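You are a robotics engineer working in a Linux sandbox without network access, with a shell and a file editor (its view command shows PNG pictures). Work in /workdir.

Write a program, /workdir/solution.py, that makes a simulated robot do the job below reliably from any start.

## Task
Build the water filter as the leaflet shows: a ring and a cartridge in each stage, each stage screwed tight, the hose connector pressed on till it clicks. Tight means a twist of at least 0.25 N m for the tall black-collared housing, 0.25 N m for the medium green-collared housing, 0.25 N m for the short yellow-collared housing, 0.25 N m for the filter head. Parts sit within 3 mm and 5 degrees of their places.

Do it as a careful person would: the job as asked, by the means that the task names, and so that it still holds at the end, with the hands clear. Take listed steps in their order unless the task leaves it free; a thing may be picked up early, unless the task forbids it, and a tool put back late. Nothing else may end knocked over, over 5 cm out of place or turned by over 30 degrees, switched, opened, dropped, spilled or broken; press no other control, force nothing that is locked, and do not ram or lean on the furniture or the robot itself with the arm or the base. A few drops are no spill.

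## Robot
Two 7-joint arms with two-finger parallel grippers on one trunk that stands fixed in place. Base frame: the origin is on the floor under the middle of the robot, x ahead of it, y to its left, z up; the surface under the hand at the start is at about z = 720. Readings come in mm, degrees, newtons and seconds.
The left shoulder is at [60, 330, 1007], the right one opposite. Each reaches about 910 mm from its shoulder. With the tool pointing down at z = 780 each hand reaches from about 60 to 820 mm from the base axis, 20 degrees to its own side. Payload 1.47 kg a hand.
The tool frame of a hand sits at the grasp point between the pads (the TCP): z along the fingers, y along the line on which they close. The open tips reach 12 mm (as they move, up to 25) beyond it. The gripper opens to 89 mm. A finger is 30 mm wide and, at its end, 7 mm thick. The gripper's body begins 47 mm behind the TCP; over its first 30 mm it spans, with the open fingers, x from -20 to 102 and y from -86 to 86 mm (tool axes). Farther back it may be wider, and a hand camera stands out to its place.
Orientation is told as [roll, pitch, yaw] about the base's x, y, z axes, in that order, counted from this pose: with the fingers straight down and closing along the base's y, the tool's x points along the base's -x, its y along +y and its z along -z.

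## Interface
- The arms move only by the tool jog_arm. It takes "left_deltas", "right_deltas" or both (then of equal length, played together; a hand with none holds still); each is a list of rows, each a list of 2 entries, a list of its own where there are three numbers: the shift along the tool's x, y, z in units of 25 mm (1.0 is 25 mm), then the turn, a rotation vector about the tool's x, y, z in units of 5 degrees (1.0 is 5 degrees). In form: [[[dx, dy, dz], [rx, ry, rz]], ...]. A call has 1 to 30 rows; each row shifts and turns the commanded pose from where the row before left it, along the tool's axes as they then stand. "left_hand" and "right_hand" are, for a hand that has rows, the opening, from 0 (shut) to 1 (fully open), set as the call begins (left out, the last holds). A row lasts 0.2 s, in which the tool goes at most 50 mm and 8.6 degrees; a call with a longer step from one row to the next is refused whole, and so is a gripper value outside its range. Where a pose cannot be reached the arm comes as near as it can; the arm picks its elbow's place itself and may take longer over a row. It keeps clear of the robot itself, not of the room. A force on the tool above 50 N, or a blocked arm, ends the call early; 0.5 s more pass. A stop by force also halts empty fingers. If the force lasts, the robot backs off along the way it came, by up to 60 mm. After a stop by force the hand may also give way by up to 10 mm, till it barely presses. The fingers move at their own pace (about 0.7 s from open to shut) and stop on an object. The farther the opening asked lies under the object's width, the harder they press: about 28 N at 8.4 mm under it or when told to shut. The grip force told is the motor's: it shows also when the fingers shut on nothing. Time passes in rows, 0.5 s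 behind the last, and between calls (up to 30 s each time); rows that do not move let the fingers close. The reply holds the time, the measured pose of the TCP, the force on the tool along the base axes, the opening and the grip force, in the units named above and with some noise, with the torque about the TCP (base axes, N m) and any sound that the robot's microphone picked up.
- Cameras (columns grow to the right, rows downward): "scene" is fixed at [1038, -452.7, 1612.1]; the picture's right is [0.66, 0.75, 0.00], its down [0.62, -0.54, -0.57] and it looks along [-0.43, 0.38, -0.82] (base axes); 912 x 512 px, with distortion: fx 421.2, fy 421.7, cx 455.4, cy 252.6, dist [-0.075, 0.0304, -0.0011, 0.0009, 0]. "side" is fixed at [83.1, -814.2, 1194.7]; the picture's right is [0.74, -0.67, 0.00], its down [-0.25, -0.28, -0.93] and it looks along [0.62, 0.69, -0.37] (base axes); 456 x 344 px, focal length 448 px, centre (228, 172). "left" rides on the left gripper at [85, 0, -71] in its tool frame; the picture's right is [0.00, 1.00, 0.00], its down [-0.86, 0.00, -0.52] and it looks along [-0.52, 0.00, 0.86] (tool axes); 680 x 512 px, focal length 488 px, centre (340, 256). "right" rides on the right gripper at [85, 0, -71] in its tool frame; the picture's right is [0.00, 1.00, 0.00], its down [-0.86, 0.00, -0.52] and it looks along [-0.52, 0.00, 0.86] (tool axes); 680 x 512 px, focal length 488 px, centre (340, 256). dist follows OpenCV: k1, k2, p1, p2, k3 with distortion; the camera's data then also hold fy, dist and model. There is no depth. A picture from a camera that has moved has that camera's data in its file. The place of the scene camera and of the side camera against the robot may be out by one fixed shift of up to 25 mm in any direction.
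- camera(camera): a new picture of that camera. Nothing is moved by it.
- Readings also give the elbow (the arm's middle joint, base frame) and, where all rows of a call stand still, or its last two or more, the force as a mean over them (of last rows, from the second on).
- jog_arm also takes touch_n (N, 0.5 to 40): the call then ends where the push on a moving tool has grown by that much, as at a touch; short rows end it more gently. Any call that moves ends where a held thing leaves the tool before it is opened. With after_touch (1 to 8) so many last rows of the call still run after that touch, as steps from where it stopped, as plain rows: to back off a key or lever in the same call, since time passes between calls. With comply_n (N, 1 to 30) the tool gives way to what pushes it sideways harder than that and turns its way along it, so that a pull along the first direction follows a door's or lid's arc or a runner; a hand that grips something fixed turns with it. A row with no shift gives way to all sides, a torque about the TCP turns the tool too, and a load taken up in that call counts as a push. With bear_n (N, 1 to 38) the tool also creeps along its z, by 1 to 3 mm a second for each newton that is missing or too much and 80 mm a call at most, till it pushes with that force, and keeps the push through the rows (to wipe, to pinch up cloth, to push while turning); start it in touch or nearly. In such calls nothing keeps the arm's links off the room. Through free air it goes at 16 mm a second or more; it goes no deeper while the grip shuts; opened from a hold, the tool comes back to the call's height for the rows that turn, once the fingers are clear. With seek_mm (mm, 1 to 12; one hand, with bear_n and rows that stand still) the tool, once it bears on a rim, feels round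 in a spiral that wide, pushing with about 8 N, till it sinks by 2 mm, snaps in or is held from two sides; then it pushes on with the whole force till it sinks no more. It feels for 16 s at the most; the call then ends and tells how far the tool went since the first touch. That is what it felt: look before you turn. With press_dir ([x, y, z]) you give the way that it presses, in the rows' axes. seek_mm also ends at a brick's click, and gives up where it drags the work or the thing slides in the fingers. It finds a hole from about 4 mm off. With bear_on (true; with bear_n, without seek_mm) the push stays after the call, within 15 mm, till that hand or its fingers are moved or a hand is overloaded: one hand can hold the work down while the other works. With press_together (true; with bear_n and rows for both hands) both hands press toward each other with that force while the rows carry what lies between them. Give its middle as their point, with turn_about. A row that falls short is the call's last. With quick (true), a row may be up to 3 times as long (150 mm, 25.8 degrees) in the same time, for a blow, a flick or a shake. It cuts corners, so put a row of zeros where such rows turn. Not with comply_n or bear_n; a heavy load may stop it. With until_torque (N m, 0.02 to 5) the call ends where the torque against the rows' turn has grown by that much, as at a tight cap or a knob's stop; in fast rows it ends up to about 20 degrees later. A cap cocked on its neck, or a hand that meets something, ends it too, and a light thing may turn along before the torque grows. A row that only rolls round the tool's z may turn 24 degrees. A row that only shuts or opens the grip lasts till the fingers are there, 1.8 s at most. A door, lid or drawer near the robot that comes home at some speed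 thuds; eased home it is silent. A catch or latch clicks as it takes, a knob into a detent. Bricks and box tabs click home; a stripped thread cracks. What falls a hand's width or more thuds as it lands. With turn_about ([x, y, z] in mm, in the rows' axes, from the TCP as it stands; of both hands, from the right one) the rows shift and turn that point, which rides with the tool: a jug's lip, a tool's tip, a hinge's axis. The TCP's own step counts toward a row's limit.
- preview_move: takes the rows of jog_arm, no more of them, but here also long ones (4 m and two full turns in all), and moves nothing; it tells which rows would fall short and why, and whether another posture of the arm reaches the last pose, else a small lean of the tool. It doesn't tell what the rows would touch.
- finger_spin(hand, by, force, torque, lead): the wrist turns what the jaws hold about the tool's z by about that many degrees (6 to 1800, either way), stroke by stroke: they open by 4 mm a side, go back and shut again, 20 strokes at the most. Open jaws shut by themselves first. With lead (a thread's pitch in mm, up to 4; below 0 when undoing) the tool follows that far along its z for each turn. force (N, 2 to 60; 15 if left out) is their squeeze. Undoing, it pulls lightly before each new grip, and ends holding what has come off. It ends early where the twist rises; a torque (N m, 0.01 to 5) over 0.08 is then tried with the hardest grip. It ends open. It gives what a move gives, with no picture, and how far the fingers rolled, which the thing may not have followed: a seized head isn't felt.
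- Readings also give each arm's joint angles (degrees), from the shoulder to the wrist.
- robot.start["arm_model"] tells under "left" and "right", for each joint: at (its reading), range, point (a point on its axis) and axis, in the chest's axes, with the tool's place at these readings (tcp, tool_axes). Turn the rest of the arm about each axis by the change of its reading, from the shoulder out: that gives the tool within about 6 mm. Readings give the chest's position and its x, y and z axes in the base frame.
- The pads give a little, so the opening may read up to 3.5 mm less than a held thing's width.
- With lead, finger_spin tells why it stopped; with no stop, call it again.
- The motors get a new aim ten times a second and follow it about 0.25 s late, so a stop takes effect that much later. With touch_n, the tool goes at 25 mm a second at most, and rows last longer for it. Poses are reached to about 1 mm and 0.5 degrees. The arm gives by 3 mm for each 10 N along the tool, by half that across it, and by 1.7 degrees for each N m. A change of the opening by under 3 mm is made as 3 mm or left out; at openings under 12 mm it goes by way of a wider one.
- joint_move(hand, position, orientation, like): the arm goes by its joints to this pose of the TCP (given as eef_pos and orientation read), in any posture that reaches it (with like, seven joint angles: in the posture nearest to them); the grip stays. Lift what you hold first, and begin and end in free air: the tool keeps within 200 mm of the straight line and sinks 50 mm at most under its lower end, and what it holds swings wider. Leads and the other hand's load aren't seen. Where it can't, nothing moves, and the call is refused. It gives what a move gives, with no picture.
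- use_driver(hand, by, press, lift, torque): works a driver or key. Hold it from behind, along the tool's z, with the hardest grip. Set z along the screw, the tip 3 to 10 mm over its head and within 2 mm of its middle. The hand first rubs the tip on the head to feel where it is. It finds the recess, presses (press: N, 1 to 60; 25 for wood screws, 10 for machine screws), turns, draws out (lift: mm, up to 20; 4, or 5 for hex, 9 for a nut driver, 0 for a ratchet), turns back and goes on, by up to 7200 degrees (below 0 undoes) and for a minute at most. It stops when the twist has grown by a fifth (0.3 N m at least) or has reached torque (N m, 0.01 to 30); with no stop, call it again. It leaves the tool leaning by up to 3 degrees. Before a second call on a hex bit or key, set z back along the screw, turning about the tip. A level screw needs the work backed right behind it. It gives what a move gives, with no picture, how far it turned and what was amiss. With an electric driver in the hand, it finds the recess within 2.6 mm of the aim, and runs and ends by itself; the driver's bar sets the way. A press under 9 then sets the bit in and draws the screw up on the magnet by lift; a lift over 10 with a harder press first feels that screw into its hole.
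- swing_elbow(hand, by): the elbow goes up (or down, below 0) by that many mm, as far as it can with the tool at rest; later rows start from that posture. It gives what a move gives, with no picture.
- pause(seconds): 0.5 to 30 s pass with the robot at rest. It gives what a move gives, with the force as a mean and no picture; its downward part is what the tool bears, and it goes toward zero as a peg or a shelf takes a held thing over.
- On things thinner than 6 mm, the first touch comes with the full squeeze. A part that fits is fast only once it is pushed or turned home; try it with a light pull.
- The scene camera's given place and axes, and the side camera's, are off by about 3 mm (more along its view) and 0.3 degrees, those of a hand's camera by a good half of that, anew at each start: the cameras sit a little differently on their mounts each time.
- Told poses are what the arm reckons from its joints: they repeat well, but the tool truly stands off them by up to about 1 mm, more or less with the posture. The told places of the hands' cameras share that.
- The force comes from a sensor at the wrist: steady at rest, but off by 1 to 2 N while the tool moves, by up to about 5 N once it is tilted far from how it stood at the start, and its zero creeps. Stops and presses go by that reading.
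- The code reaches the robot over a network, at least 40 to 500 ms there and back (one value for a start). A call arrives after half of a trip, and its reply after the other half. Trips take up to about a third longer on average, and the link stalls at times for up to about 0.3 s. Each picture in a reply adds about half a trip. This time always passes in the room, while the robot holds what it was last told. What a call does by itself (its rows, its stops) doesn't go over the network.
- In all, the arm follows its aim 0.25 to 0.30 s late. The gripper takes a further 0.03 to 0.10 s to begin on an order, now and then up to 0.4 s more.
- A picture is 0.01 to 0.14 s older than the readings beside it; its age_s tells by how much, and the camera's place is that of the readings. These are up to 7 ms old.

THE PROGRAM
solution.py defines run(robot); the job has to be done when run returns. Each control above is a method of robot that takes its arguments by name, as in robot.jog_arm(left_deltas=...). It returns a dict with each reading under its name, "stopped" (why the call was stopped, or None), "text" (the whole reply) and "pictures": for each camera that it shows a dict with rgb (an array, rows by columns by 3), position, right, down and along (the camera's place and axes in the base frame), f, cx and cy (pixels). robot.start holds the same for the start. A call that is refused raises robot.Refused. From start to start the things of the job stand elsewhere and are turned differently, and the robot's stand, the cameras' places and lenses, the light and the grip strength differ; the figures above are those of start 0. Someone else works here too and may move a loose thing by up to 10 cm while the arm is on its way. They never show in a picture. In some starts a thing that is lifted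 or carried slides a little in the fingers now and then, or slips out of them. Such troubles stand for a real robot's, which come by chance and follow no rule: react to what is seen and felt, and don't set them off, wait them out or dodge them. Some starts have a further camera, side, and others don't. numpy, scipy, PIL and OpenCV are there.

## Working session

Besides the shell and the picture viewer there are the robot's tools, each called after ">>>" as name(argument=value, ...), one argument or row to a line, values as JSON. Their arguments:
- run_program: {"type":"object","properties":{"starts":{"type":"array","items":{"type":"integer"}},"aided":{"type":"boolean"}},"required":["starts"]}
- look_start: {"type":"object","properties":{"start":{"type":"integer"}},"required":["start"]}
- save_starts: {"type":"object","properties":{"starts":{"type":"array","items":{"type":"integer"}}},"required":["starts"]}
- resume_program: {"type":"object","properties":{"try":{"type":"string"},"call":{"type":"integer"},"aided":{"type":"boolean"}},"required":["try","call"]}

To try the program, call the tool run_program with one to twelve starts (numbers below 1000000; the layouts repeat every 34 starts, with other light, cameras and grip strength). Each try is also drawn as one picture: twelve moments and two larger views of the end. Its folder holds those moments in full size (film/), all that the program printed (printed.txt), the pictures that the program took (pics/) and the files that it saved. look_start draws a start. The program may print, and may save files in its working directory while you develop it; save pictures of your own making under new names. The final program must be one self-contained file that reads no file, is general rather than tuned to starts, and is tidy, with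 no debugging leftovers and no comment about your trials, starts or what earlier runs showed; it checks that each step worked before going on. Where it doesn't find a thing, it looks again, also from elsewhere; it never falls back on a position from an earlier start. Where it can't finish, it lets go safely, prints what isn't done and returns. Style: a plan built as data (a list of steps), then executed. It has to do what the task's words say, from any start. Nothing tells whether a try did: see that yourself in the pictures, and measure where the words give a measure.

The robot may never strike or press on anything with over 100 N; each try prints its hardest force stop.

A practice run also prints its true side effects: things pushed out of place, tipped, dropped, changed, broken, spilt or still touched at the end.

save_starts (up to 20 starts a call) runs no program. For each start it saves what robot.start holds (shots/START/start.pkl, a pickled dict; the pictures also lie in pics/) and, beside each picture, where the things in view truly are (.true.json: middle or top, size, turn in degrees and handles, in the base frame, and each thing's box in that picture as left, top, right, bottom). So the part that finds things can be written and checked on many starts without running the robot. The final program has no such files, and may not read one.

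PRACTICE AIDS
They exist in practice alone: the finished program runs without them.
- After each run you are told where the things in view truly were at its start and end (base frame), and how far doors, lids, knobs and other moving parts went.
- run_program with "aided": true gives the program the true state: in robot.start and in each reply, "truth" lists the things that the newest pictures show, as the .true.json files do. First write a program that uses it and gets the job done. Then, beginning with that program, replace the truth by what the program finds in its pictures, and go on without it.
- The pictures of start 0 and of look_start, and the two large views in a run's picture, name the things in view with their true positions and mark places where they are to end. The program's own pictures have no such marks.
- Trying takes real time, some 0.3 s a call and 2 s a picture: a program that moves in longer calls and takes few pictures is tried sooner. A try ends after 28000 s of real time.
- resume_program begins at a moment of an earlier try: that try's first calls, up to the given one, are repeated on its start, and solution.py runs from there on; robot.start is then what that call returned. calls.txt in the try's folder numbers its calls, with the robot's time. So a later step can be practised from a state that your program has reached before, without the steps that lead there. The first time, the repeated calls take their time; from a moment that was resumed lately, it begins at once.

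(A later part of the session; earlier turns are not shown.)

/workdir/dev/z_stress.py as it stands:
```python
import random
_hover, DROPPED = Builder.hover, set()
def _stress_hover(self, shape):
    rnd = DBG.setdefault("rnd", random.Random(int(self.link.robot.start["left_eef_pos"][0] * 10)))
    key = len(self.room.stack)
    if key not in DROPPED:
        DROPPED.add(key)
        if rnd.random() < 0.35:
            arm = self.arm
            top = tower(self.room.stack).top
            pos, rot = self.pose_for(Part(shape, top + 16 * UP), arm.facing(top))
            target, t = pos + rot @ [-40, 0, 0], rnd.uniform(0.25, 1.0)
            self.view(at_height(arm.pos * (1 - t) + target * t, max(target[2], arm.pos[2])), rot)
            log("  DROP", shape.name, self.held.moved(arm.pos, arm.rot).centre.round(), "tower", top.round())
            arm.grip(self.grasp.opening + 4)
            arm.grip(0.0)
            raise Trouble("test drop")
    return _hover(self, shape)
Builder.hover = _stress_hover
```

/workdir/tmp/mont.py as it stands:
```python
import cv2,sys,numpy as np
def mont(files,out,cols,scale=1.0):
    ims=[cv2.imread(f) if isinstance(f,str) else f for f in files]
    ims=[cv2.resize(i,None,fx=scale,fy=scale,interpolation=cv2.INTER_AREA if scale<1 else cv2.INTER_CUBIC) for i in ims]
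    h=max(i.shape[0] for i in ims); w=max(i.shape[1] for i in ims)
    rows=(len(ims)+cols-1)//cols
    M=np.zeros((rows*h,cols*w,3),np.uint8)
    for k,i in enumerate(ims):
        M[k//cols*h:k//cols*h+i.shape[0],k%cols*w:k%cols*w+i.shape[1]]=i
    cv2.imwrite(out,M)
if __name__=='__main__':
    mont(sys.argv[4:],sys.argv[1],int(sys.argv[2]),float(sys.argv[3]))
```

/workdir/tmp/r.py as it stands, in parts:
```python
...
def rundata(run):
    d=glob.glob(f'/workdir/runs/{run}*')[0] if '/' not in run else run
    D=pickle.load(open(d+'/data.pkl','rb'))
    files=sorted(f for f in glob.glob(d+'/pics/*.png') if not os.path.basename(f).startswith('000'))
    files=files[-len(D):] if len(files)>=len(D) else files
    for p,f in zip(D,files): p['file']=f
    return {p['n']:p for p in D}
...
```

View /workdir/tmp/m.png

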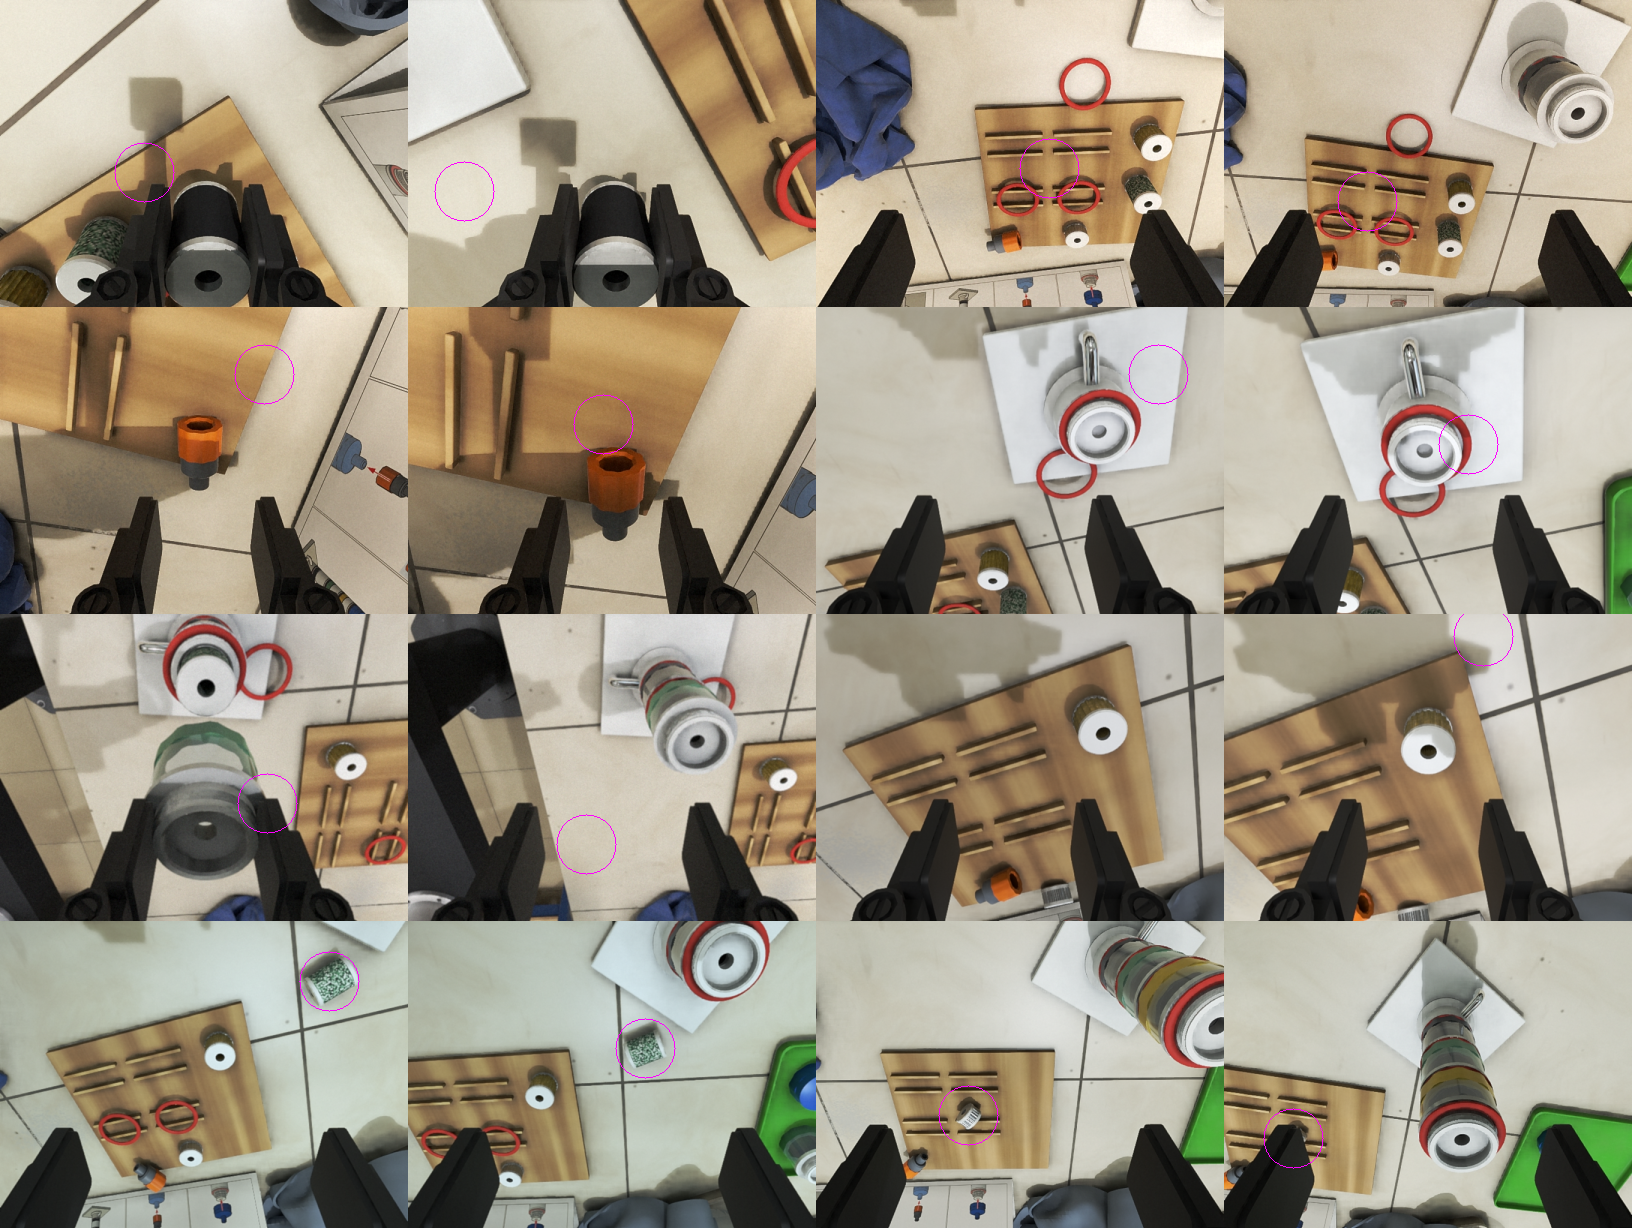

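```bash
cd /workdir; sed -i "s|files=sorted(f for f in glob.glob(d+'/pics/\*.png') if not os.path.basename(f).startswith('000'))|files=sorted((f for f in glob.glob(d+'/pics/*.png') if not os.path.basename(f).startswith('000')),key=lambda f:int(os.path.basename(f).split('_')[0]))|" tmp/r.py; grep -n "files=sorted" tmp/r.py; awk '/ 454 /{p=1} p&&n++<34' runs/019_start6/printed.txt | cut -c1-330; echo; grep -B6 -m1 "fell short" runs/019_start7/printed.txt | cut -c1-330
```

```text
13:    files=sorted((f for f in glob.glob(d+'/pics/*.png') if not os.path.basename(f).startswith('000')),key=lambda f:int(os.path.basename(f).split('_')[0]))
 454  888 survey 9 of 9 zeol [494 -17 737] t89 s0.49 err[ 0.3 -0.3  0.7] T90
 456  927   park [-35.6  -4.9  28.   -0.6  16.3   2.7 -16.3]
 461  936   seen zeol [494 -17 737] t89 s0.83 err[ 0.  -0.4  0.6] T90 0.67 0.83 moved 0.3
 461  936   grasp right side cost 4.6 lean 10 w 32 [0.3 1.  0. ]
 464  945   last zeol [494 -17 737] t89 s0.87 err[-0.1 -0.1  0.6] T90 moved 0.3
 467  951   grip w 31.7 of 32.0 short -0.1 [ 0.5 -0.1  0.2]
 469  953   hold zeol [494 -17 764] t90 s0.84 err[-0.1  0.9  1.1] T90 exp zeol [494 -17 764] t89 s0.83 err[-0.4  0.7  0.9] T90 d [ 0.3  0.1 -0.2] ang 0.2
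 469  953   set down at [447.8 122.2 736. ] [-0.4  0.9  0. ] lean 10
 471  959   hold zeol [447 122 761] t90 s0.86 err[0.4 0.6 0.4] T91 exp zeol [447 122 762] t90 s0.84 err[0.2 1.1 0.6] T91 d [-0.5  0.1  0.2] ang 0.2
 476  968   lower [0.2 0.3 0.9] F [ 0.6 -0.1 -0.3]
 479  978   park [-17.8  -1.5  14.    0.5   8.    0.2  -8.5]
 483  984   seen zeol [449 123 736] t90 s0.90 err[-0.2 -0.3  0.5] T90 0.77 0.78 moved 1.0
 483  984   grasp left side cost 3.9 lean 30 w 32 [0. 0. 1.]
 486  989   last zeol [449 123 736] t90 s0.86 err[-0.2 -0.2  0.5] T90 moved 0.1
 489  996   grip w 31.9 of 32.0 short -0.2 [0.7 0.2 0.8]
 491  998   hold zeol [449 124 765] t90 s0.84 err[-0.4  0.6  0.5] T90 exp zeol [449 123 764] t90 s0.90 err[-0.3  0.4  0.4] T90 d [ 0.2 -0.  -0.2] ang 0.1
 491  998   set down at [ 377.8 -177.8  740. ] [0. 0. 1.] lean 61
 492 1003    ! jog_arm {'left hand out of reach, approached as far as the arm can': 'row 22 (row 22: the arm would meet the other arm; short by 14.0 mm and 5.0 degrees)'}
 493 1004    ! jog_arm {'left hand out of reach, approached as far as the arm can': 'row 1 (row 1: the arm would meet the other arm; short by 28.0 mm and 1.0 degrees)'}
 494 1005    ! jog_arm {'left hand out of reach, approached as far as the arm can': 'row 1 (row 1: the arm would meet the other arm; short by 30.0 mm and 1.0 degrees)'}
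put zeolite cartridge: the left arm fell short of [ 364. -190.  777.]
 496 1008   set down at [ 377.8 -177.8  740. ] [0. 0. 1.] lean 61
 497 1010    ! jog_arm {'left hand out of reach, approached as far as the arm can': 'row 2 (row 2: the arm would meet the other arm; short by 10.0 mm and 0.0 degrees)'}
 498 1011    ! jog_arm {'left hand out of reach, approached as far as the arm can': 'row 1 (row 1: the arm would meet the other arm; short by 31.0 mm and 1.0 degrees)'}
 499 1012    ! jog_arm {'left hand out of reach, approached as far as the arm can': 'row 1 (row 1: the arm would meet the other arm; short by 31.0 mm and 1.0 degrees)'}
while recovering: the left arm fell short of [ 364. -190.  777.]
 499 1012 STEP put zeolite cartridge
 500 1019    ! jog_arm {'heard': 'thud'}
 514 1046   park [-135.4   71.3  145.9   -1.1  -21.3    4.7   21.3]
 527 1070 survey 9 of 9 zeol [ 402 -227  737] t94 s0.35 err[ 0.8 -0.7  1.1] T90
 531 1106   seen zeol [ 401 -226  737] t89 s0.85 err[0.1 0.3 1.1] T90 0.74 0.75 moved 1.1
 531 1106   grasp right side cost 1.3 lean 10 w 32 [-0.4  0.9  0. ]
 536 1115   last zeol [ 401 -226  737] t89 s0.84 err[0.2 0.3 1.1] T90 moved 0.1
 539 1122   grip w 31.9 of 32.0 short 0.2 [ 1.1 -0.1  0.1]

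 904 1880 STEP put head
 908 1886   seen head [ 346 -257  750] t31 s0.41 err[-7.1 -3.2  9.5] T132 0.34 0.38 moved 2.1
 912 1894   search head [ 348 -257  749] t34 s0.54 err[-5.2 -3.2  8.8] T132
 913 1897    ! jog_arm {'right hand out of reach, approached as far as the arm can': 'row 5 (row 5: joint 4 at its end (1 is at the shoulder); short by 17.0 mm and 4.0 degrees)'}
 914 1898    ! jog_arm {'right hand out of reach, approached as far as the arm can': 'row 1 (row 1: joint 2, 4 at its end (1 is at the shoulder); short by 21.0 mm and 5.0 degrees)'}
 915 1899    ! jog_arm {'right hand out of reach, approached as far as the arm can': 'row 1 (row 1: joint 2, 4 at its end (1 is at the shoulder); short by 22.0 mm and 5.0 degrees)'}
put head: the right arm fell short of [ 271. -296.  836.]
```

```bash
cd /workdir; wc -l dev/*.py; cat build.py; cat tmp/ed.py; cat dev/a_base.py dev/b_parts.py
```

```text
    75 dev/a_base.py
   202 dev/b_parts.py
   329 dev/c_vision.py
   244 dev/d_arm.py
    12 dev/dbg.py
    18 dev/e1.py
    41 dev/e2.py
    45 dev/e3.py
    44 dev/e4.py
    23 dev/e5.py
    36 dev/e6.py
    35 dev/e7.py
   290 dev/e_room.py
   314 dev/f_hands.py
   324 dev/g_plan.py
    42 dev/lib0.py
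    17 dev/x1.py
    46 dev/z_dbg.py
    19 dev/z_stress.py
  2156 total
import glob,sys
final='final' in sys.argv
src=''.join(open(f).read() for f in sorted(glob.glob('/workdir/dev/[a-g]_*.py')))
if final: src=''.join(l for l in src.splitlines(True) if not l.rstrip().endswith('# DBG'))
else: src+=open('/workdir/dev/z_dbg.py').read()
if 'stress' in sys.argv: src+=open('/workdir/dev/z_stress.py').read()
compile(src,'s','exec'); open('/workdir/solution.py','w').write(src); print(len(src.splitlines()),'lines')
def sub(f,a,b):
    f='/workdir/dev/'+f; s=open(f).read(); assert a in s,(f,a); open(f,'w').write(s.replace(a,b))
def between(f,a,b,new):
    f='/workdir/dev/'+f; s=open(f).read(); i=s.index(a); j=s.index(b,i) if b else len(s); open(f,'w').write(s[:i]+new+s[j:])
"""Builds the water filter of the leaflet with two arms and their hand cameras.

Lengths are in mm, angles in degrees, forces in N and torques in N m.
"""
from dataclasses import dataclass, field, replace
from functools import cached_property, lru_cache
from itertools import product

import cv2
import numpy as np
from scipy.ndimage import maximum_filter
from scipy.optimize import linear_sum_assignment
from scipy.spatial.transform import Rotation

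# ---------------------------------------------------------------- geometry

UP = np.array([0.0, 0.0, 1.0])
FINGERS_DOWN = np.diag([-1.0, 1.0, -1.0])
TABLE = 720.0


class Trouble(Exception):
    """A step did not work out."""


def unit(v):
    v = np.asarray(v, float)
    return v / np.maximum(np.linalg.norm(v, axis=-1, keepdims=True), 1e-9)


def length(v):
    return float(np.linalg.norm(v))


def turn(axis, degrees):
    return Rotation.from_rotvec(unit(axis) * degrees, degrees=True).as_matrix()


def rotvec(matrix):
    return Rotation.from_matrix(matrix).as_rotvec(degrees=True)


def angle(a, b):
    return float(np.degrees(np.arccos(np.clip(unit(a) @ unit(b), -1, 1))))


def across(axis):
    """Two unit vectors at right angles to the axis and to each other."""
    u = unit(np.cross([0.0, 1.0, 0.0] if abs(axis[2]) > 0.7 else UP, axis))
    return u, np.cross(axis, u)


def swing(a, b):
    """The shortest rotation that takes direction a to direction b."""
    axis = np.cross(a, b)
    return turn(axis if length(axis) > 1e-6 else across(a)[0], angle(a, b))


def heading(degrees):
    return np.array([np.cos(np.radians(degrees)), np.sin(np.radians(degrees)), 0.0])


def bearing(v):
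    return float(np.degrees(np.arctan2(v[1], v[0])))


def at_height(point, z):
    return np.array([point[0], point[1], z], float)


def downward(yaw):
    """Tool axes with the fingers straight down; the camera looks toward heading(yaw)."""
    return turn(UP, yaw) @ FINGERS_DOWN


# ------------------------------------------------------------------- parts


@dataclass(frozen=True, eq=False)
class Shape:
    """A solid of revolution.

    tubes: (bottom, top, bore radius, radius, colour) of each section.
    edges: (radius, height) of each circular edge.
    hold: the height of the finger tips and their opening when it is held from above.
    """

    name: str
    tubes: tuple
    edges: tuple = ()
    hold: tuple = ()

    @cached_property
    def sizes(self):
        return np.array([tube[:4] for tube in self.tubes], float)

    @property
    def height(self):
        return self.sizes[:, 1].max()

    @property
    def radius(self):
        return self.sizes[:, 3].max()

    @property
    def colour(self):
        """The colour that tells it from its surroundings."""
        return next((tube[4] for tube in self.tubes if tube[4] != "white"), "white")

    @cached_property
    def rims(self):
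        """Points on the circular edges."""
        return np.vstack([circle(r, z, int(9 * np.sqrt(r))) for r, z in self.edges])

    @cached_property
    def skin(self):
        """Points on the faces, with the normal and the colour at each."""
        points, normals, colours = [], [], []
        for bottom, top, bore, radius, colour in self.tubes:
            spots = [(radius, z, 0) for z in np.arange(bottom + 3, top - 2, 8)]
            if radius - bore > 3.5:
                spots += [((bore + radius) / 2, bottom, -1), ((bore + radius) / 2, top, 1)]
            for r, z, facing in spots:
                points.append(circle(r, z, 14))
                normals.append(circle(1 - abs(facing), facing, 14))
                colours += [colour] * 14
        return np.vstack(points), np.vstack(normals), np.array(colours)

    @cached_property
    def hull(self):
        """Points all over its outside."""
        return np.vstack([circle(radius, z, 24) for bottom, top, _, radius in self.sizes
                          for z in np.linspace(bottom, top, 2 + int((top - bottom) / 12))])

    def outline(self, eye):
        """Points on the edges and the silhouette as seen from the eye, with their directions."""
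        points, directions = [self.rims], [unit(np.cross(UP, self.rims))]
        distance = np.hypot(*eye[:2])
        for bottom, top, _, radius, _ in self.tubes:
            heights = np.arange(bottom + 2, top - 1, 3)
            for side in (-1, 1) if distance > radius else ():
                toward = bearing(eye) + side * np.degrees(np.arccos(radius / distance))
                points.append(radius * heading(toward) + np.outer(heights, UP))
                directions.append(np.outer(np.ones_like(heights), UP))
        return np.vstack(points), np.vstack(directions)

    def hides(self, points, eye):
        """Which of the points this solid hides from the eye."""
        solid = self.sizes + [0.6, -0.6, 0.6, -0.6]
        rays = eye - points + 1e-6
        ends = (solid[:, :2] - points[:, 2, None, None]) / rays[:, 2, None, None]
        enter, leave = np.clip(ends.min(2), 0, 1), np.clip(ends.max(2), 0, 1)
        a, b, c = ((u[:, :2] * v[:, :2]).sum(1)[:, None]
                   for u, v in ((rays, rays), (rays, points), (points, points)))
        squares = [(a * t + 2 * b) * t + c for t in (np.clip(-b / a, enter, leave), enter, leave)]
        return ((leave > enter) & (squares[0] < solid[:, 3] ** 2)
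                & (np.maximum(*squares[1:]) > solid[:, 2] ** 2)).any(1)

    def topped(self, other, height):
        """This solid with another one set on its axis."""
        tubes = tuple((low + height, high + height, *rest) for low, high, *rest in other.tubes)
        edges = tuple((r, z + height) for r, z in other.edges)
        return replace(self, tubes=self.tubes + tubes, edges=self.edges + edges)


@dataclass(frozen=True, eq=False)
class Part:
    """A shape at a place: the middle of its bottom and the direction to its top."""

    shape: Shape
    base: np.ndarray
    axis: np.ndarray = field(default_factory=UP.copy)
    score: float = 0.0

    @cached_property
    def frame(self):
        return np.column_stack([*across(self.axis), self.axis])

    def at(self, height):
        return self.base + height * self.axis

    @property
    def centre(self):
        return self.at(self.shape.height / 2)

    @property
    def top(self):
        return self.at(self.shape.height)

    @property
    def tilt(self):
        return angle(self.axis, UP)

    @property
    def lowest(self):
        return self.outside(self.shape.hull)[:, 2].min() if self.tilt > 5 else self.base[2]

    def inside(self, points):
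        return (points - self.base) @ self.frame

    def outside(self, points):
        return points @ self.frame.T + self.base

    def gap(self, points):
        """How far the nearest of the points is from this part; below zero inside it."""
        local, sizes = self.inside(points), self.shape.sizes
        out = np.hypot(local[:, :1], local[:, 1:2]) - sizes[:, 3]
        off = np.maximum(sizes[:, 0] - local[:, 2:], local[:, 2:] - sizes[:, 1])
        return np.where((out > 0) & (off > 0), np.hypot(out, off), np.maximum(out, off)).min()

    def moved(self, pos, rot):
        """This part, given in a frame with that pose, in the outer frame."""
        return replace(self, base=pos + rot @ self.base, axis=rot @ self.axis)

    def seen_from(self, pos, rot):
        return self.moved(-rot.T @ pos, rot.T)


def resting(shape, axis, floor):
    """A part over the origin with its lowest point at the floor's height."""
    part = Part(shape, -axis * shape.height / 2, axis)
    return replace(part, base=part.base + UP * (floor - part.lowest))


def circle(radius, height, count):
    angles = np.linspace(0, 2 * np.pi, count, endpoint=False)
    return np.column_stack([radius * np.cos(angles), radius * np.sin(angles), np.full(count, height)])


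def neck(top):
    """The tubes and edges of a threaded neck with its socket."""
    return (((top - 13, top - 8, 4.8, 21.2, "white"), (top - 8, top, 16.6, 21.2, "white")),
            ((17.4, top + 0.1), (20.2, top + 0.1), (21.2, top - 2), (16.6, top - 1.1),
             (16.6, top - 8), (4.8, top - 8), (21.2, top - 13), (27.5, top - 13)))


def housing(name, height, colour):
    tubes, edges = neck(height)
    return Shape(name, ((0, 14, 21.3, 27, colour), (14, height - 16.6, 24, 26.8, "clear"),
                        (height - 16.6, height - 13, 4.8, 27.5, "white"), *tubes),
                 ((21.3, 0), (27, 0), (26.7, 14), (27.5, height - 16.6), *edges),
                 (height - 11.8, 42.4))


def cartridge(name, height, colour):
    return Shape(name, ((0, 4, 4.8, 16, "white"), (4, height - 4, 4.8, 15.7, colour),
                        (height - 4, height, 4.8, 16, "white")),
                 tuple((r, z) for r, inset in ((4.8, 0), (15.9, 0.9), (15.9, 4))
                       for z in (inset, height - inset)),
                 (height - 10.5, 32.0))


FOOT = Shape("foot", ((13, 14, 36, 64, "plate"), (14, 18, 0, 34, "white"),
                      (24, 52, 0, 27.5, "white"), *neck(65)[0]),
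             ((34, 14), (34, 18), (27.5, 24), *neck(65)[1]), (53.2, 42.4))
TALL = housing("tall housing", 67, "black")
MEDIUM = housing("medium housing", 59, "green")
SHORT = housing("short housing", 51, "yellow")
CARBON = cartridge("carbon cartridge", 48, "black")
ZEOLITE = cartridge("zeolite cartridge", 40, "moss")
FELT = cartridge("felt cartridge", 32, "ochre")
MESH = cartridge("mesh cartridge", 20, "steel")
RING = Shape("ring", ((0, 4, 22, 27.3, "red"),),
             ((22, 1.2), (27.3, 1.2), (22, 3), (27.3, 3)), (0.0, 10.8))
HEAD = Shape("head", ((0, 14, 21.3, 27, "blue"), (14, 24, 0, 26.6, "blue"), (28, 46, 4.3, 8, "blue")),
             ((21.3, 0), (27, 0), (26.6, 24), (8, 29), (8, 44.4), (4.3, 46)), (14.8, 53.2))
CONNECTOR = Shape("connector", ((0, 20, 8, 13.7, "orange"), (20, 33, 0, 12.5, "grey"),
                                (33, 46, 4.5, 7, "grey")),
                  ((8, 0), (13.8, 0), (13.5, 20.2), (12.5, 32), (7, 34), (7, 46), (4.5, 46)),
                  (35.0, 14.0))
# Depths below the top of a neck: its shoulder, its socket's floor, a collar put on, and screwed home.
SHOULDER, SOCKET, THREAD_START, THREAD_END = 13.0, 8.0, 3.5, 9.5
PITCH = 2.0
HOUSINGS, CARTRIDGES = (TALL, MEDIUM, SHORT), (CARBON, ZEOLITE, FELT, MESH)
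KIT = (FOOT, *HOUSINGS, HEAD, CONNECTOR, *CARTRIDGES, *[RING] * 4)
```

```bash
cd /workdir; cat dev/c_vision.py
```

```text
# ------------------------------------------------------------------ vision

CAMERA_MOUNT = np.array([85.0, 0.0, -71.0])
# Ranges of hue, saturation and brightness, the last as a share of the picture's bright level.
COLOURS = {
    "white": ((-60, 300), (0.0, 0.3), (0.33, 9.0)),
    "plate": ((-60, 300), (0.0, 0.2), (0.33, 9.0)),
    "black": ((-60, 300), (0.0, 1.0), (0.0, 0.245)),
    "grey": ((-60, 300), (0.0, 0.33), (0.15, 0.8)),
    "steel": ((-60, 300), (0.0, 0.45), (0.22, 0.7)),
    "moss": ((42, 170), (0.05, 0.45), (0.16, 0.55)),
    "ochre": ((30, 58), (0.42, 1.0), (0.15, 0.8)),
    "yellow": ((35, 85), (0.55, 1.0), (0.15, 9.0)),
    "green": ((98, 170), (0.2, 1.0), (0.16, 0.8)),
    "blue": ((195, 245), (0.45, 1.0), (0.1, 9.0)),
    "orange": ((10, 32), (0.66, 1.0), (0.2, 9.0)),
    "red": ((-15, 11), (0.5, 1.0), (0.2, 9.0)),
}
FREE, UPRIGHT, LEVEL = np.ones(5), np.array([1.0, 1, 1, 0, 0]), np.array([1.0, 1, 0, 0, 0])
UNSHIFTED = np.zeros((1, 3))


def blur(image, sigma):
    return cv2.GaussianBlur(image, (0, 0), sigma)


def sample(image, pixels):
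    return cv2.remap(image, np.asarray(pixels, np.float32), None, cv2.INTER_LINEAR)


def doubled(normals):
    """Unit vectors at twice the angle, which are the same for opposite normals."""
    x, y = normals.T
    return np.stack([x * x - y * y, 2 * x * y], -1)


def thinned(items, count):
    return items[::int(np.ceil(len(items) / count))]


def finger_boxes(opening):
    """Boxes round the two fingers in the tool frame, each as its lowest and highest corner."""
    tip, inner = tip_reach(opening), opening / 2
    return [np.sort([[-width, side * inner, -50], [width, side * (inner + thickness), tip - back]], 0)
            for side in (-1, 1) for width, thickness, back in ((15, 8, 0), (16, 14, 20))]


class Picture:
    """A picture of a hand camera, with the hand's pose at that moment."""

    def __init__(self, data, pos, rot, opening, error):
        self.data, self.pos, self.rot, self.opening = data, pos, rot, opening
        self.middle = np.array([data["cx"], data["cy"]]) - 0.5
        self.masks = {}
        self.mount(error)

    def mount(self, error):
        """Places the camera, given how far it is shifted and turned on the hand."""
        self.eye = self.pos + self.rot @ (CAMERA_MOUNT + error[:3])
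        axes = np.array([self.data[name] for name in ("right", "down", "along")])
        self.axes = axes @ turn(self.rot @ error[3:], length(error[3:])).T

    @cached_property
    def edges(self):
        """How much of an edge each pixel is, whatever its contrast, as a doubled normal."""
        image = blur(np.sqrt(self.data["rgb"] + np.float32(6)), 0.8)
        gx, gy = cv2.Sobel(image, -1, 1, 0) / 8, cv2.Sobel(image, -1, 0, 1) / 8
        xx, yy, xy = (gx * gx).sum(2), (gy * gy).sum(2), (gx * gy).sum(2)
        size = np.sqrt(xx + yy) + 1e-4
        strength = 2 * np.tanh(size / (blur(size, 3) + 0.12) / 2)
        return np.dstack([xx - yy, 2 * xy]) * (strength / size ** 2)[..., None]

    @cached_property
    def soft_edges(self):
        return blur(self.edges, 1.6)

    @cached_property
    def hsv(self):
        image = blur(self.data["rgb"].astype(np.float32), 0.8)
        hsv = cv2.cvtColor(image / np.percentile(image[::8, ::8].max(2), 90), cv2.COLOR_RGB2HSV)
        hsv[..., 0] = (hsv[..., 0] + 60) % 360 - 60
        return hsv

    def mask(self, colour, margin=0):
        """Where the picture has that colour, or has it within so many pixels."""
        if (colour, margin) not in self.masks:
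            low, high = np.transpose(COLOURS[colour])
            mask = cv2.inRange(self.hsv, low, high) // 255
            self.masks[colour, margin] = cv2.dilate(mask, np.ones((2 * margin + 1,) * 2))
        return self.masks[colour, margin]

    def project(self, points):
        rays = (points - self.eye) @ self.axes.T
        return self.middle + self.data["f"] * rays[..., :2] / np.maximum(rays[..., 2:], 1)

    def read(self, image, points, shifts):
        """The image's values at the points, for each shift of them."""
        rays = (np.float32(self.axes @ (points - self.eye).T)[:, None]
                + np.float32(self.axes @ shifts.T)[..., None])
        columns, rows = rays[:2] * (self.data["f"] / rays[2]) + np.float32(self.middle)[:, None, None]
        return cv2.remap(image, columns, rows, cv2.INTER_NEAREST)

    def frames(self, points, margin=0.985):
        return (np.abs(self.project(points) / self.middle - 1) < margin).all(-1)

    def visible(self, part, local, others=()):
        """Which of a part's own points are in the frame with nothing known in front of them."""
        points = part.outside(local)
        shown = self.frames(points) & ~part.shape.hides(local, part.inside(self.eye))
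        for other in others:
            shown &= ~other.shape.hides(other.inside(points), other.inside(self.eye))
        start, eye = (points - self.pos) @ self.rot, (self.eye - self.pos) @ self.rot
        for box in finger_boxes(self.opening):
            ends = (box[:, None] - start) / (eye - start + 1e-6)
            shown &= np.maximum(ends.min(0).max(1), 0) > ends.max(0).min(1)
        return shown

    def outline(self, part, others=()):
        """Evenly spread visible edge points of a part, and the edges' normals in the picture."""
        local, directions = part.shape.outline(part.inside(self.eye))
        shown = self.visible(part, local, others)
        points, directions = part.outside(local[shown]), directions[shown] @ part.frame.T
        pixels = self.project(points)
        along = self.project(points + directions) - pixels
        kept = np.sort(np.unique(pixels // 3 @ [1, 1000], return_index=True)[1])
        return points[kept], unit(along[kept])[:, ::-1] * [1, -1]


class EdgeFit:
    """A part's edges in some pictures, and how well they fit as the part is nudged.

    A nudge is a shift along x, y and z, and a lean about the part's two cross axes.
    """

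    STEP = 0.5

    def __init__(self, part, pictures, reach, others):
        self.part, self.pivot = part, part.at(0.7 * part.shape.height)
        self.lean = 2 / np.hypot(part.shape.height, part.shape.radius)
        self.scale = max(p.data["f"] / length(part.centre - p.eye) for p in pictures)
        count = int((1.5 * reach * self.scale + 3) / self.STEP)
        self.offsets = np.arange(-count, count + 1) * self.STEP
        slopes, profiles = [np.zeros((0, 5))], [np.zeros((0, len(self.offsets)), np.float32)]
        for picture in pictures:
            points, normals = picture.outline(part, others)
            if len(points) < 10:
                continue
            pixels = picture.project(points)
            leans = [np.cross(axis, points - self.pivot) * self.lean for axis in part.frame.T[:2]]
            slopes.append(np.column_stack([((picture.project(points + move) - pixels) * normals).sum(1)
                                           for move in (*np.eye(3), *leans)]))
            edges = sample(picture.edges, pixels[:, None] + self.offsets[:, None] * normals[:, None])
            profiles.append(np.float32((edges * doubled(normals)[:, None]).sum(2)))
        self.slopes, self.profiles = np.vstack(slopes), np.vstack(profiles)

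    def strengths(self, nudges, sigma=0.01):
        profiles = cv2.GaussianBlur(self.profiles, (0, 1), sigma / self.STEP)
        places = (nudges @ self.slopes.T - self.offsets[0]) / self.STEP + 0.5
        places = np.clip(places.astype(int), 0, len(self.offsets) - 1)
        return profiles[np.arange(len(profiles)), places].sum(1) / (len(profiles) + 40)

    def climb(self, nudge, freedom):
        """The nearest best nudge: each point is drawn to the edge beside it."""
        pulls, slopes = np.maximum(self.profiles, 0) ** 3, self.slopes * freedom
        for _ in range(6):
            gaps = self.offsets - (self.slopes @ nudge)[:, None]
            weights = pulls * np.exp(-0.5 * (gaps / 1.3) ** 2)
            stiffness = (slopes.T * weights.sum(1)) @ slopes + 2 * np.eye(5)
            nudge = nudge + 1.5 * np.linalg.solve(stiffness, slopes.T @ (weights * gaps).sum(1))
        return nudge

    def best(self, freedom, reach):
        nudge, random = np.zeros(5), np.random.default_rng(0)
        while reach > 0.4:
            trials = nudge + np.vstack([np.zeros(5), random.normal(size=(400, 5)) * freedom * reach / 2])
            nudge = trials[self.strengths(trials, 0.2 * reach * self.scale).argmax()]
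            reach /= 2
        nudge = self.climb(nudge, freedom)
        lean = np.degrees(self.part.frame[:, :2] @ nudge[3:] * self.lean)
        rot = turn(lean, length(lean))
        return Part(self.part.shape, self.pivot + nudge[:3] + rot @ (self.part.base - self.pivot),
                    rot @ self.part.axis, float(self.strengths(nudge[None])[0]))


def colour_match(part, pictures, shifts=UNSHIFTED):
    """For each shift of the part, how well its colours agree with the pictures: 0.2 to 1."""
    points, normals, colours = part.shape.skin
    hits = {colour: [np.tile([0, 1], (len(shifts), 1))] for colour in COLOURS.keys() & set(colours)}
    for picture in pictures:
        facing = (unit(part.inside(picture.eye) - points) * normals).sum(1) > 0.3
        shown = facing & picture.visible(part, points)
        for colour in hits.keys() & set(colours[shown]):
            chosen = part.outside(thinned(points[shown & (colours == colour)], 20))
            hits[colour].append(picture.read(picture.mask(colour), chosen, shifts))
    shares = np.array([np.hstack(hit).mean(1) for hit in hits.values()])
    return 0.2 + 0.4 * (shares.min(0) + shares.mean(0))


def edge_match(part, pictures, shifts):
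    """For each shift of the part, roughly how well its edges agree with the pictures."""
    total, count = np.zeros(len(shifts)), 40
    for picture in pictures:
        points, normals = picture.outline(part)
        if len(points) > 20:
            chosen = thinned(np.arange(len(points)), 90)
            edges = picture.read(picture.soft_edges, points[chosen], shifts).reshape(len(shifts), -1)
            total += edges @ np.float32(doubled(normals[chosen]).ravel()) * len(points) / len(chosen)
            count += len(points)
    return total / count


def align(part, pictures, freedom=FREE, reach=4.0, others=()):
    """The part, moved by up to about reach till its edges lie on those in the pictures."""
    for span in (reach, reach / 2, 0.4):
        edges = EdgeFit(part, pictures, span, others)
        if not len(edges.slopes):
            return replace(part, score=0.0)
        part = edges.best(freedom, span)
    return part


def fit(part, pictures, freedom=FREE, reach=4.0):
    """The aligned part, scored by its colours as well."""
    part = align(part, pictures, freedom, reach)
    return replace(part, score=part.score * float(colour_match(part, pictures)[0]))


def sweep(stances, pictures, area, count):
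    """The likeliest places in an area for a part that rests in one of the stances."""
    step, tile, shape = 3.0, 24, stances[0].shape
    grid = np.stack(np.meshgrid(*(np.arange(*ends, step) for ends in area), [0], indexing="ij"), -1)[:, :, 0]
    scores = np.zeros((len(stances), *grid.shape[:2]))
    for i, j in product(range(0, grid.shape[0], tile), range(0, grid.shape[1], tile)):
        window = np.s_[i:i + tile, j:j + tile]
        middle = grid[window].mean((0, 1))
        shifts, centre = (grid[window] - middle).reshape(-1, 3), middle + stances[0].centre
        views = [p for p in pictures if p.frames(centre, 1.1)]
        if not any(p.read(p.mask(shape.colour, 24), centre[None], shifts).any() for p in views):
            continue
        for stance, score in zip(stances, scores):
            part = replace(stance, base=stance.base + middle)
            match = edge_match(part, views, shifts) * colour_match(part, views, shifts)
            score[window] = match.reshape(score[window].shape)
    best = scores.max(0)
    peaks = np.argwhere((best == maximum_filter(best, 5)) & (best > 0.08))
    for i, j in peaks[np.argsort(-best[tuple(peaks.T)])[:count]]:
        stance = stances[scores[:, i, j].argmax()]
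        yield replace(stance, base=stance.base + grid[i, j], score=best[i, j])


def stances(shape, lying):
    """The ways in which a shape may rest: on an end, or on its side."""
    if shape is FOOT:
        return [] if lying else [resting(shape, UP, TABLE)]
    if shape is RING:
        return [] if lying else [resting(shape, UP, TABLE + rise) for rise in (3, 10, 17)]
    if not lying:
        return [resting(shape, UP, TABLE + 5)]
    if shape in CARTRIDGES:
        return [resting(shape, heading(yaw), TABLE + 5) for yaw in range(0, 180, 18)]
    return [resting(shape, axis, TABLE + 5) for axis in (-UP, *map(heading, range(0, 360, 18)))]


def leanings(part):
    """The part, and the part leaning well over to each side."""
    axes = [turn(heading(yaw), 22) @ part.axis for yaw in range(0, 360, 60)]
    return [part] + [Part(part.shape, part.top - axis * part.shape.height, axis) for axis in axes]


def likeliest(parts):
    return max(parts, key=lambda part: part.score)


def assign(shapes, guesses):
    """The best choice among the guesses of one part for each shape, each at its own place."""
    places = []
    for part in sorted(guesses, key=lambda part: -part.score):
        place = next((place for place in places if length(part.centre - place[0].centre) < 24), None)
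        if place is None:
            places.append([part])
        else:
            place.append(part)
    options = [[next((part for part in place if part.shape is shape), None) for place in places]
               for shape in shapes]
    scores = [[part.score if part else 0 for part in row] for row in options]
    return [options[i][j] for i, j in zip(*linear_sum_assignment(scores, maximize=True)) if options[i][j]]


def identify(shapes, pictures, area, taken=()):
    """The parts of the given shapes that the pictures show in an area, away from those taken."""
    guesses, found = [], []
    for lying in (False, True):
        sure = [part.shape for part in found if part.score > 0.5]
        for shape in dict.fromkeys(shapes):
            kin = next((family for family in (HOUSINGS, CARTRIDGES) if shape in family), [shape])
            if any(sure.count(other) < shapes.count(other) for other in kin) and stances(shape, lying):
                fits = [fit(guess, pictures, FREE, 6.0) for guess in
                        sweep(stances(shape, lying), pictures, area, 6 + 2 * shapes.count(shape))]
                fits.sort(key=lambda part: -part.score)
                guesses += fits + [likeliest(fit(guess, pictures) for guess in leanings(part))
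                                   for part in fits[:2] if part.tilt > 5]
        found = assign(shapes, [part for part in guesses
                                if part.score > 0.22 and -14 < part.lowest - TABLE < 28
                                and all(other.gap(part.centre[None]) > 6 for other in taken)])
    return found


def mount_error(foot, pictures):
    """How a camera sits on its hand, from pictures of the standing foot taken from many sides."""
    error, spread = np.zeros(6), np.array([1.8] * 3 + [0.3] * 3 + [50] * 2)
    for reach in (5.0, 1.5):
        rows, misses = [np.diag(1 / spread)], [-np.r_[error, 0, 0] / spread]
        for picture in pictures:
            seen = align(align(foot, [picture], LEVEL, reach), [picture], UPRIGHT, 1.0)
            ray = seen.top - picture.eye
            weight = (np.eye(3) - 0.85 * np.outer(unit(ray), unit(ray))) / 0.15 * (seen.score > 0.35)
            turns = np.cross(picture.rot.T, ray).T * np.radians(1)
            rows.append(weight @ np.hstack([picture.rot, turns, -np.eye(3)[:, :2]]))
            misses.append(weight @ (foot.top - seen.top))
        rows, misses = np.vstack(rows), np.concatenate(misses)
        change = np.linalg.lstsq(rows, misses, rcond=None)[0]
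        error, foot = error + change[:6], replace(foot, base=foot.base + [*change[6:], 0])
        for picture in pictures:
            picture.mount(error)
    if np.abs(rows @ change - misses).max() > 6 or sum(row.any() for row in rows[8::3]) < 4:
        raise Trouble("the pictures of the foot do not agree")
    return error
```

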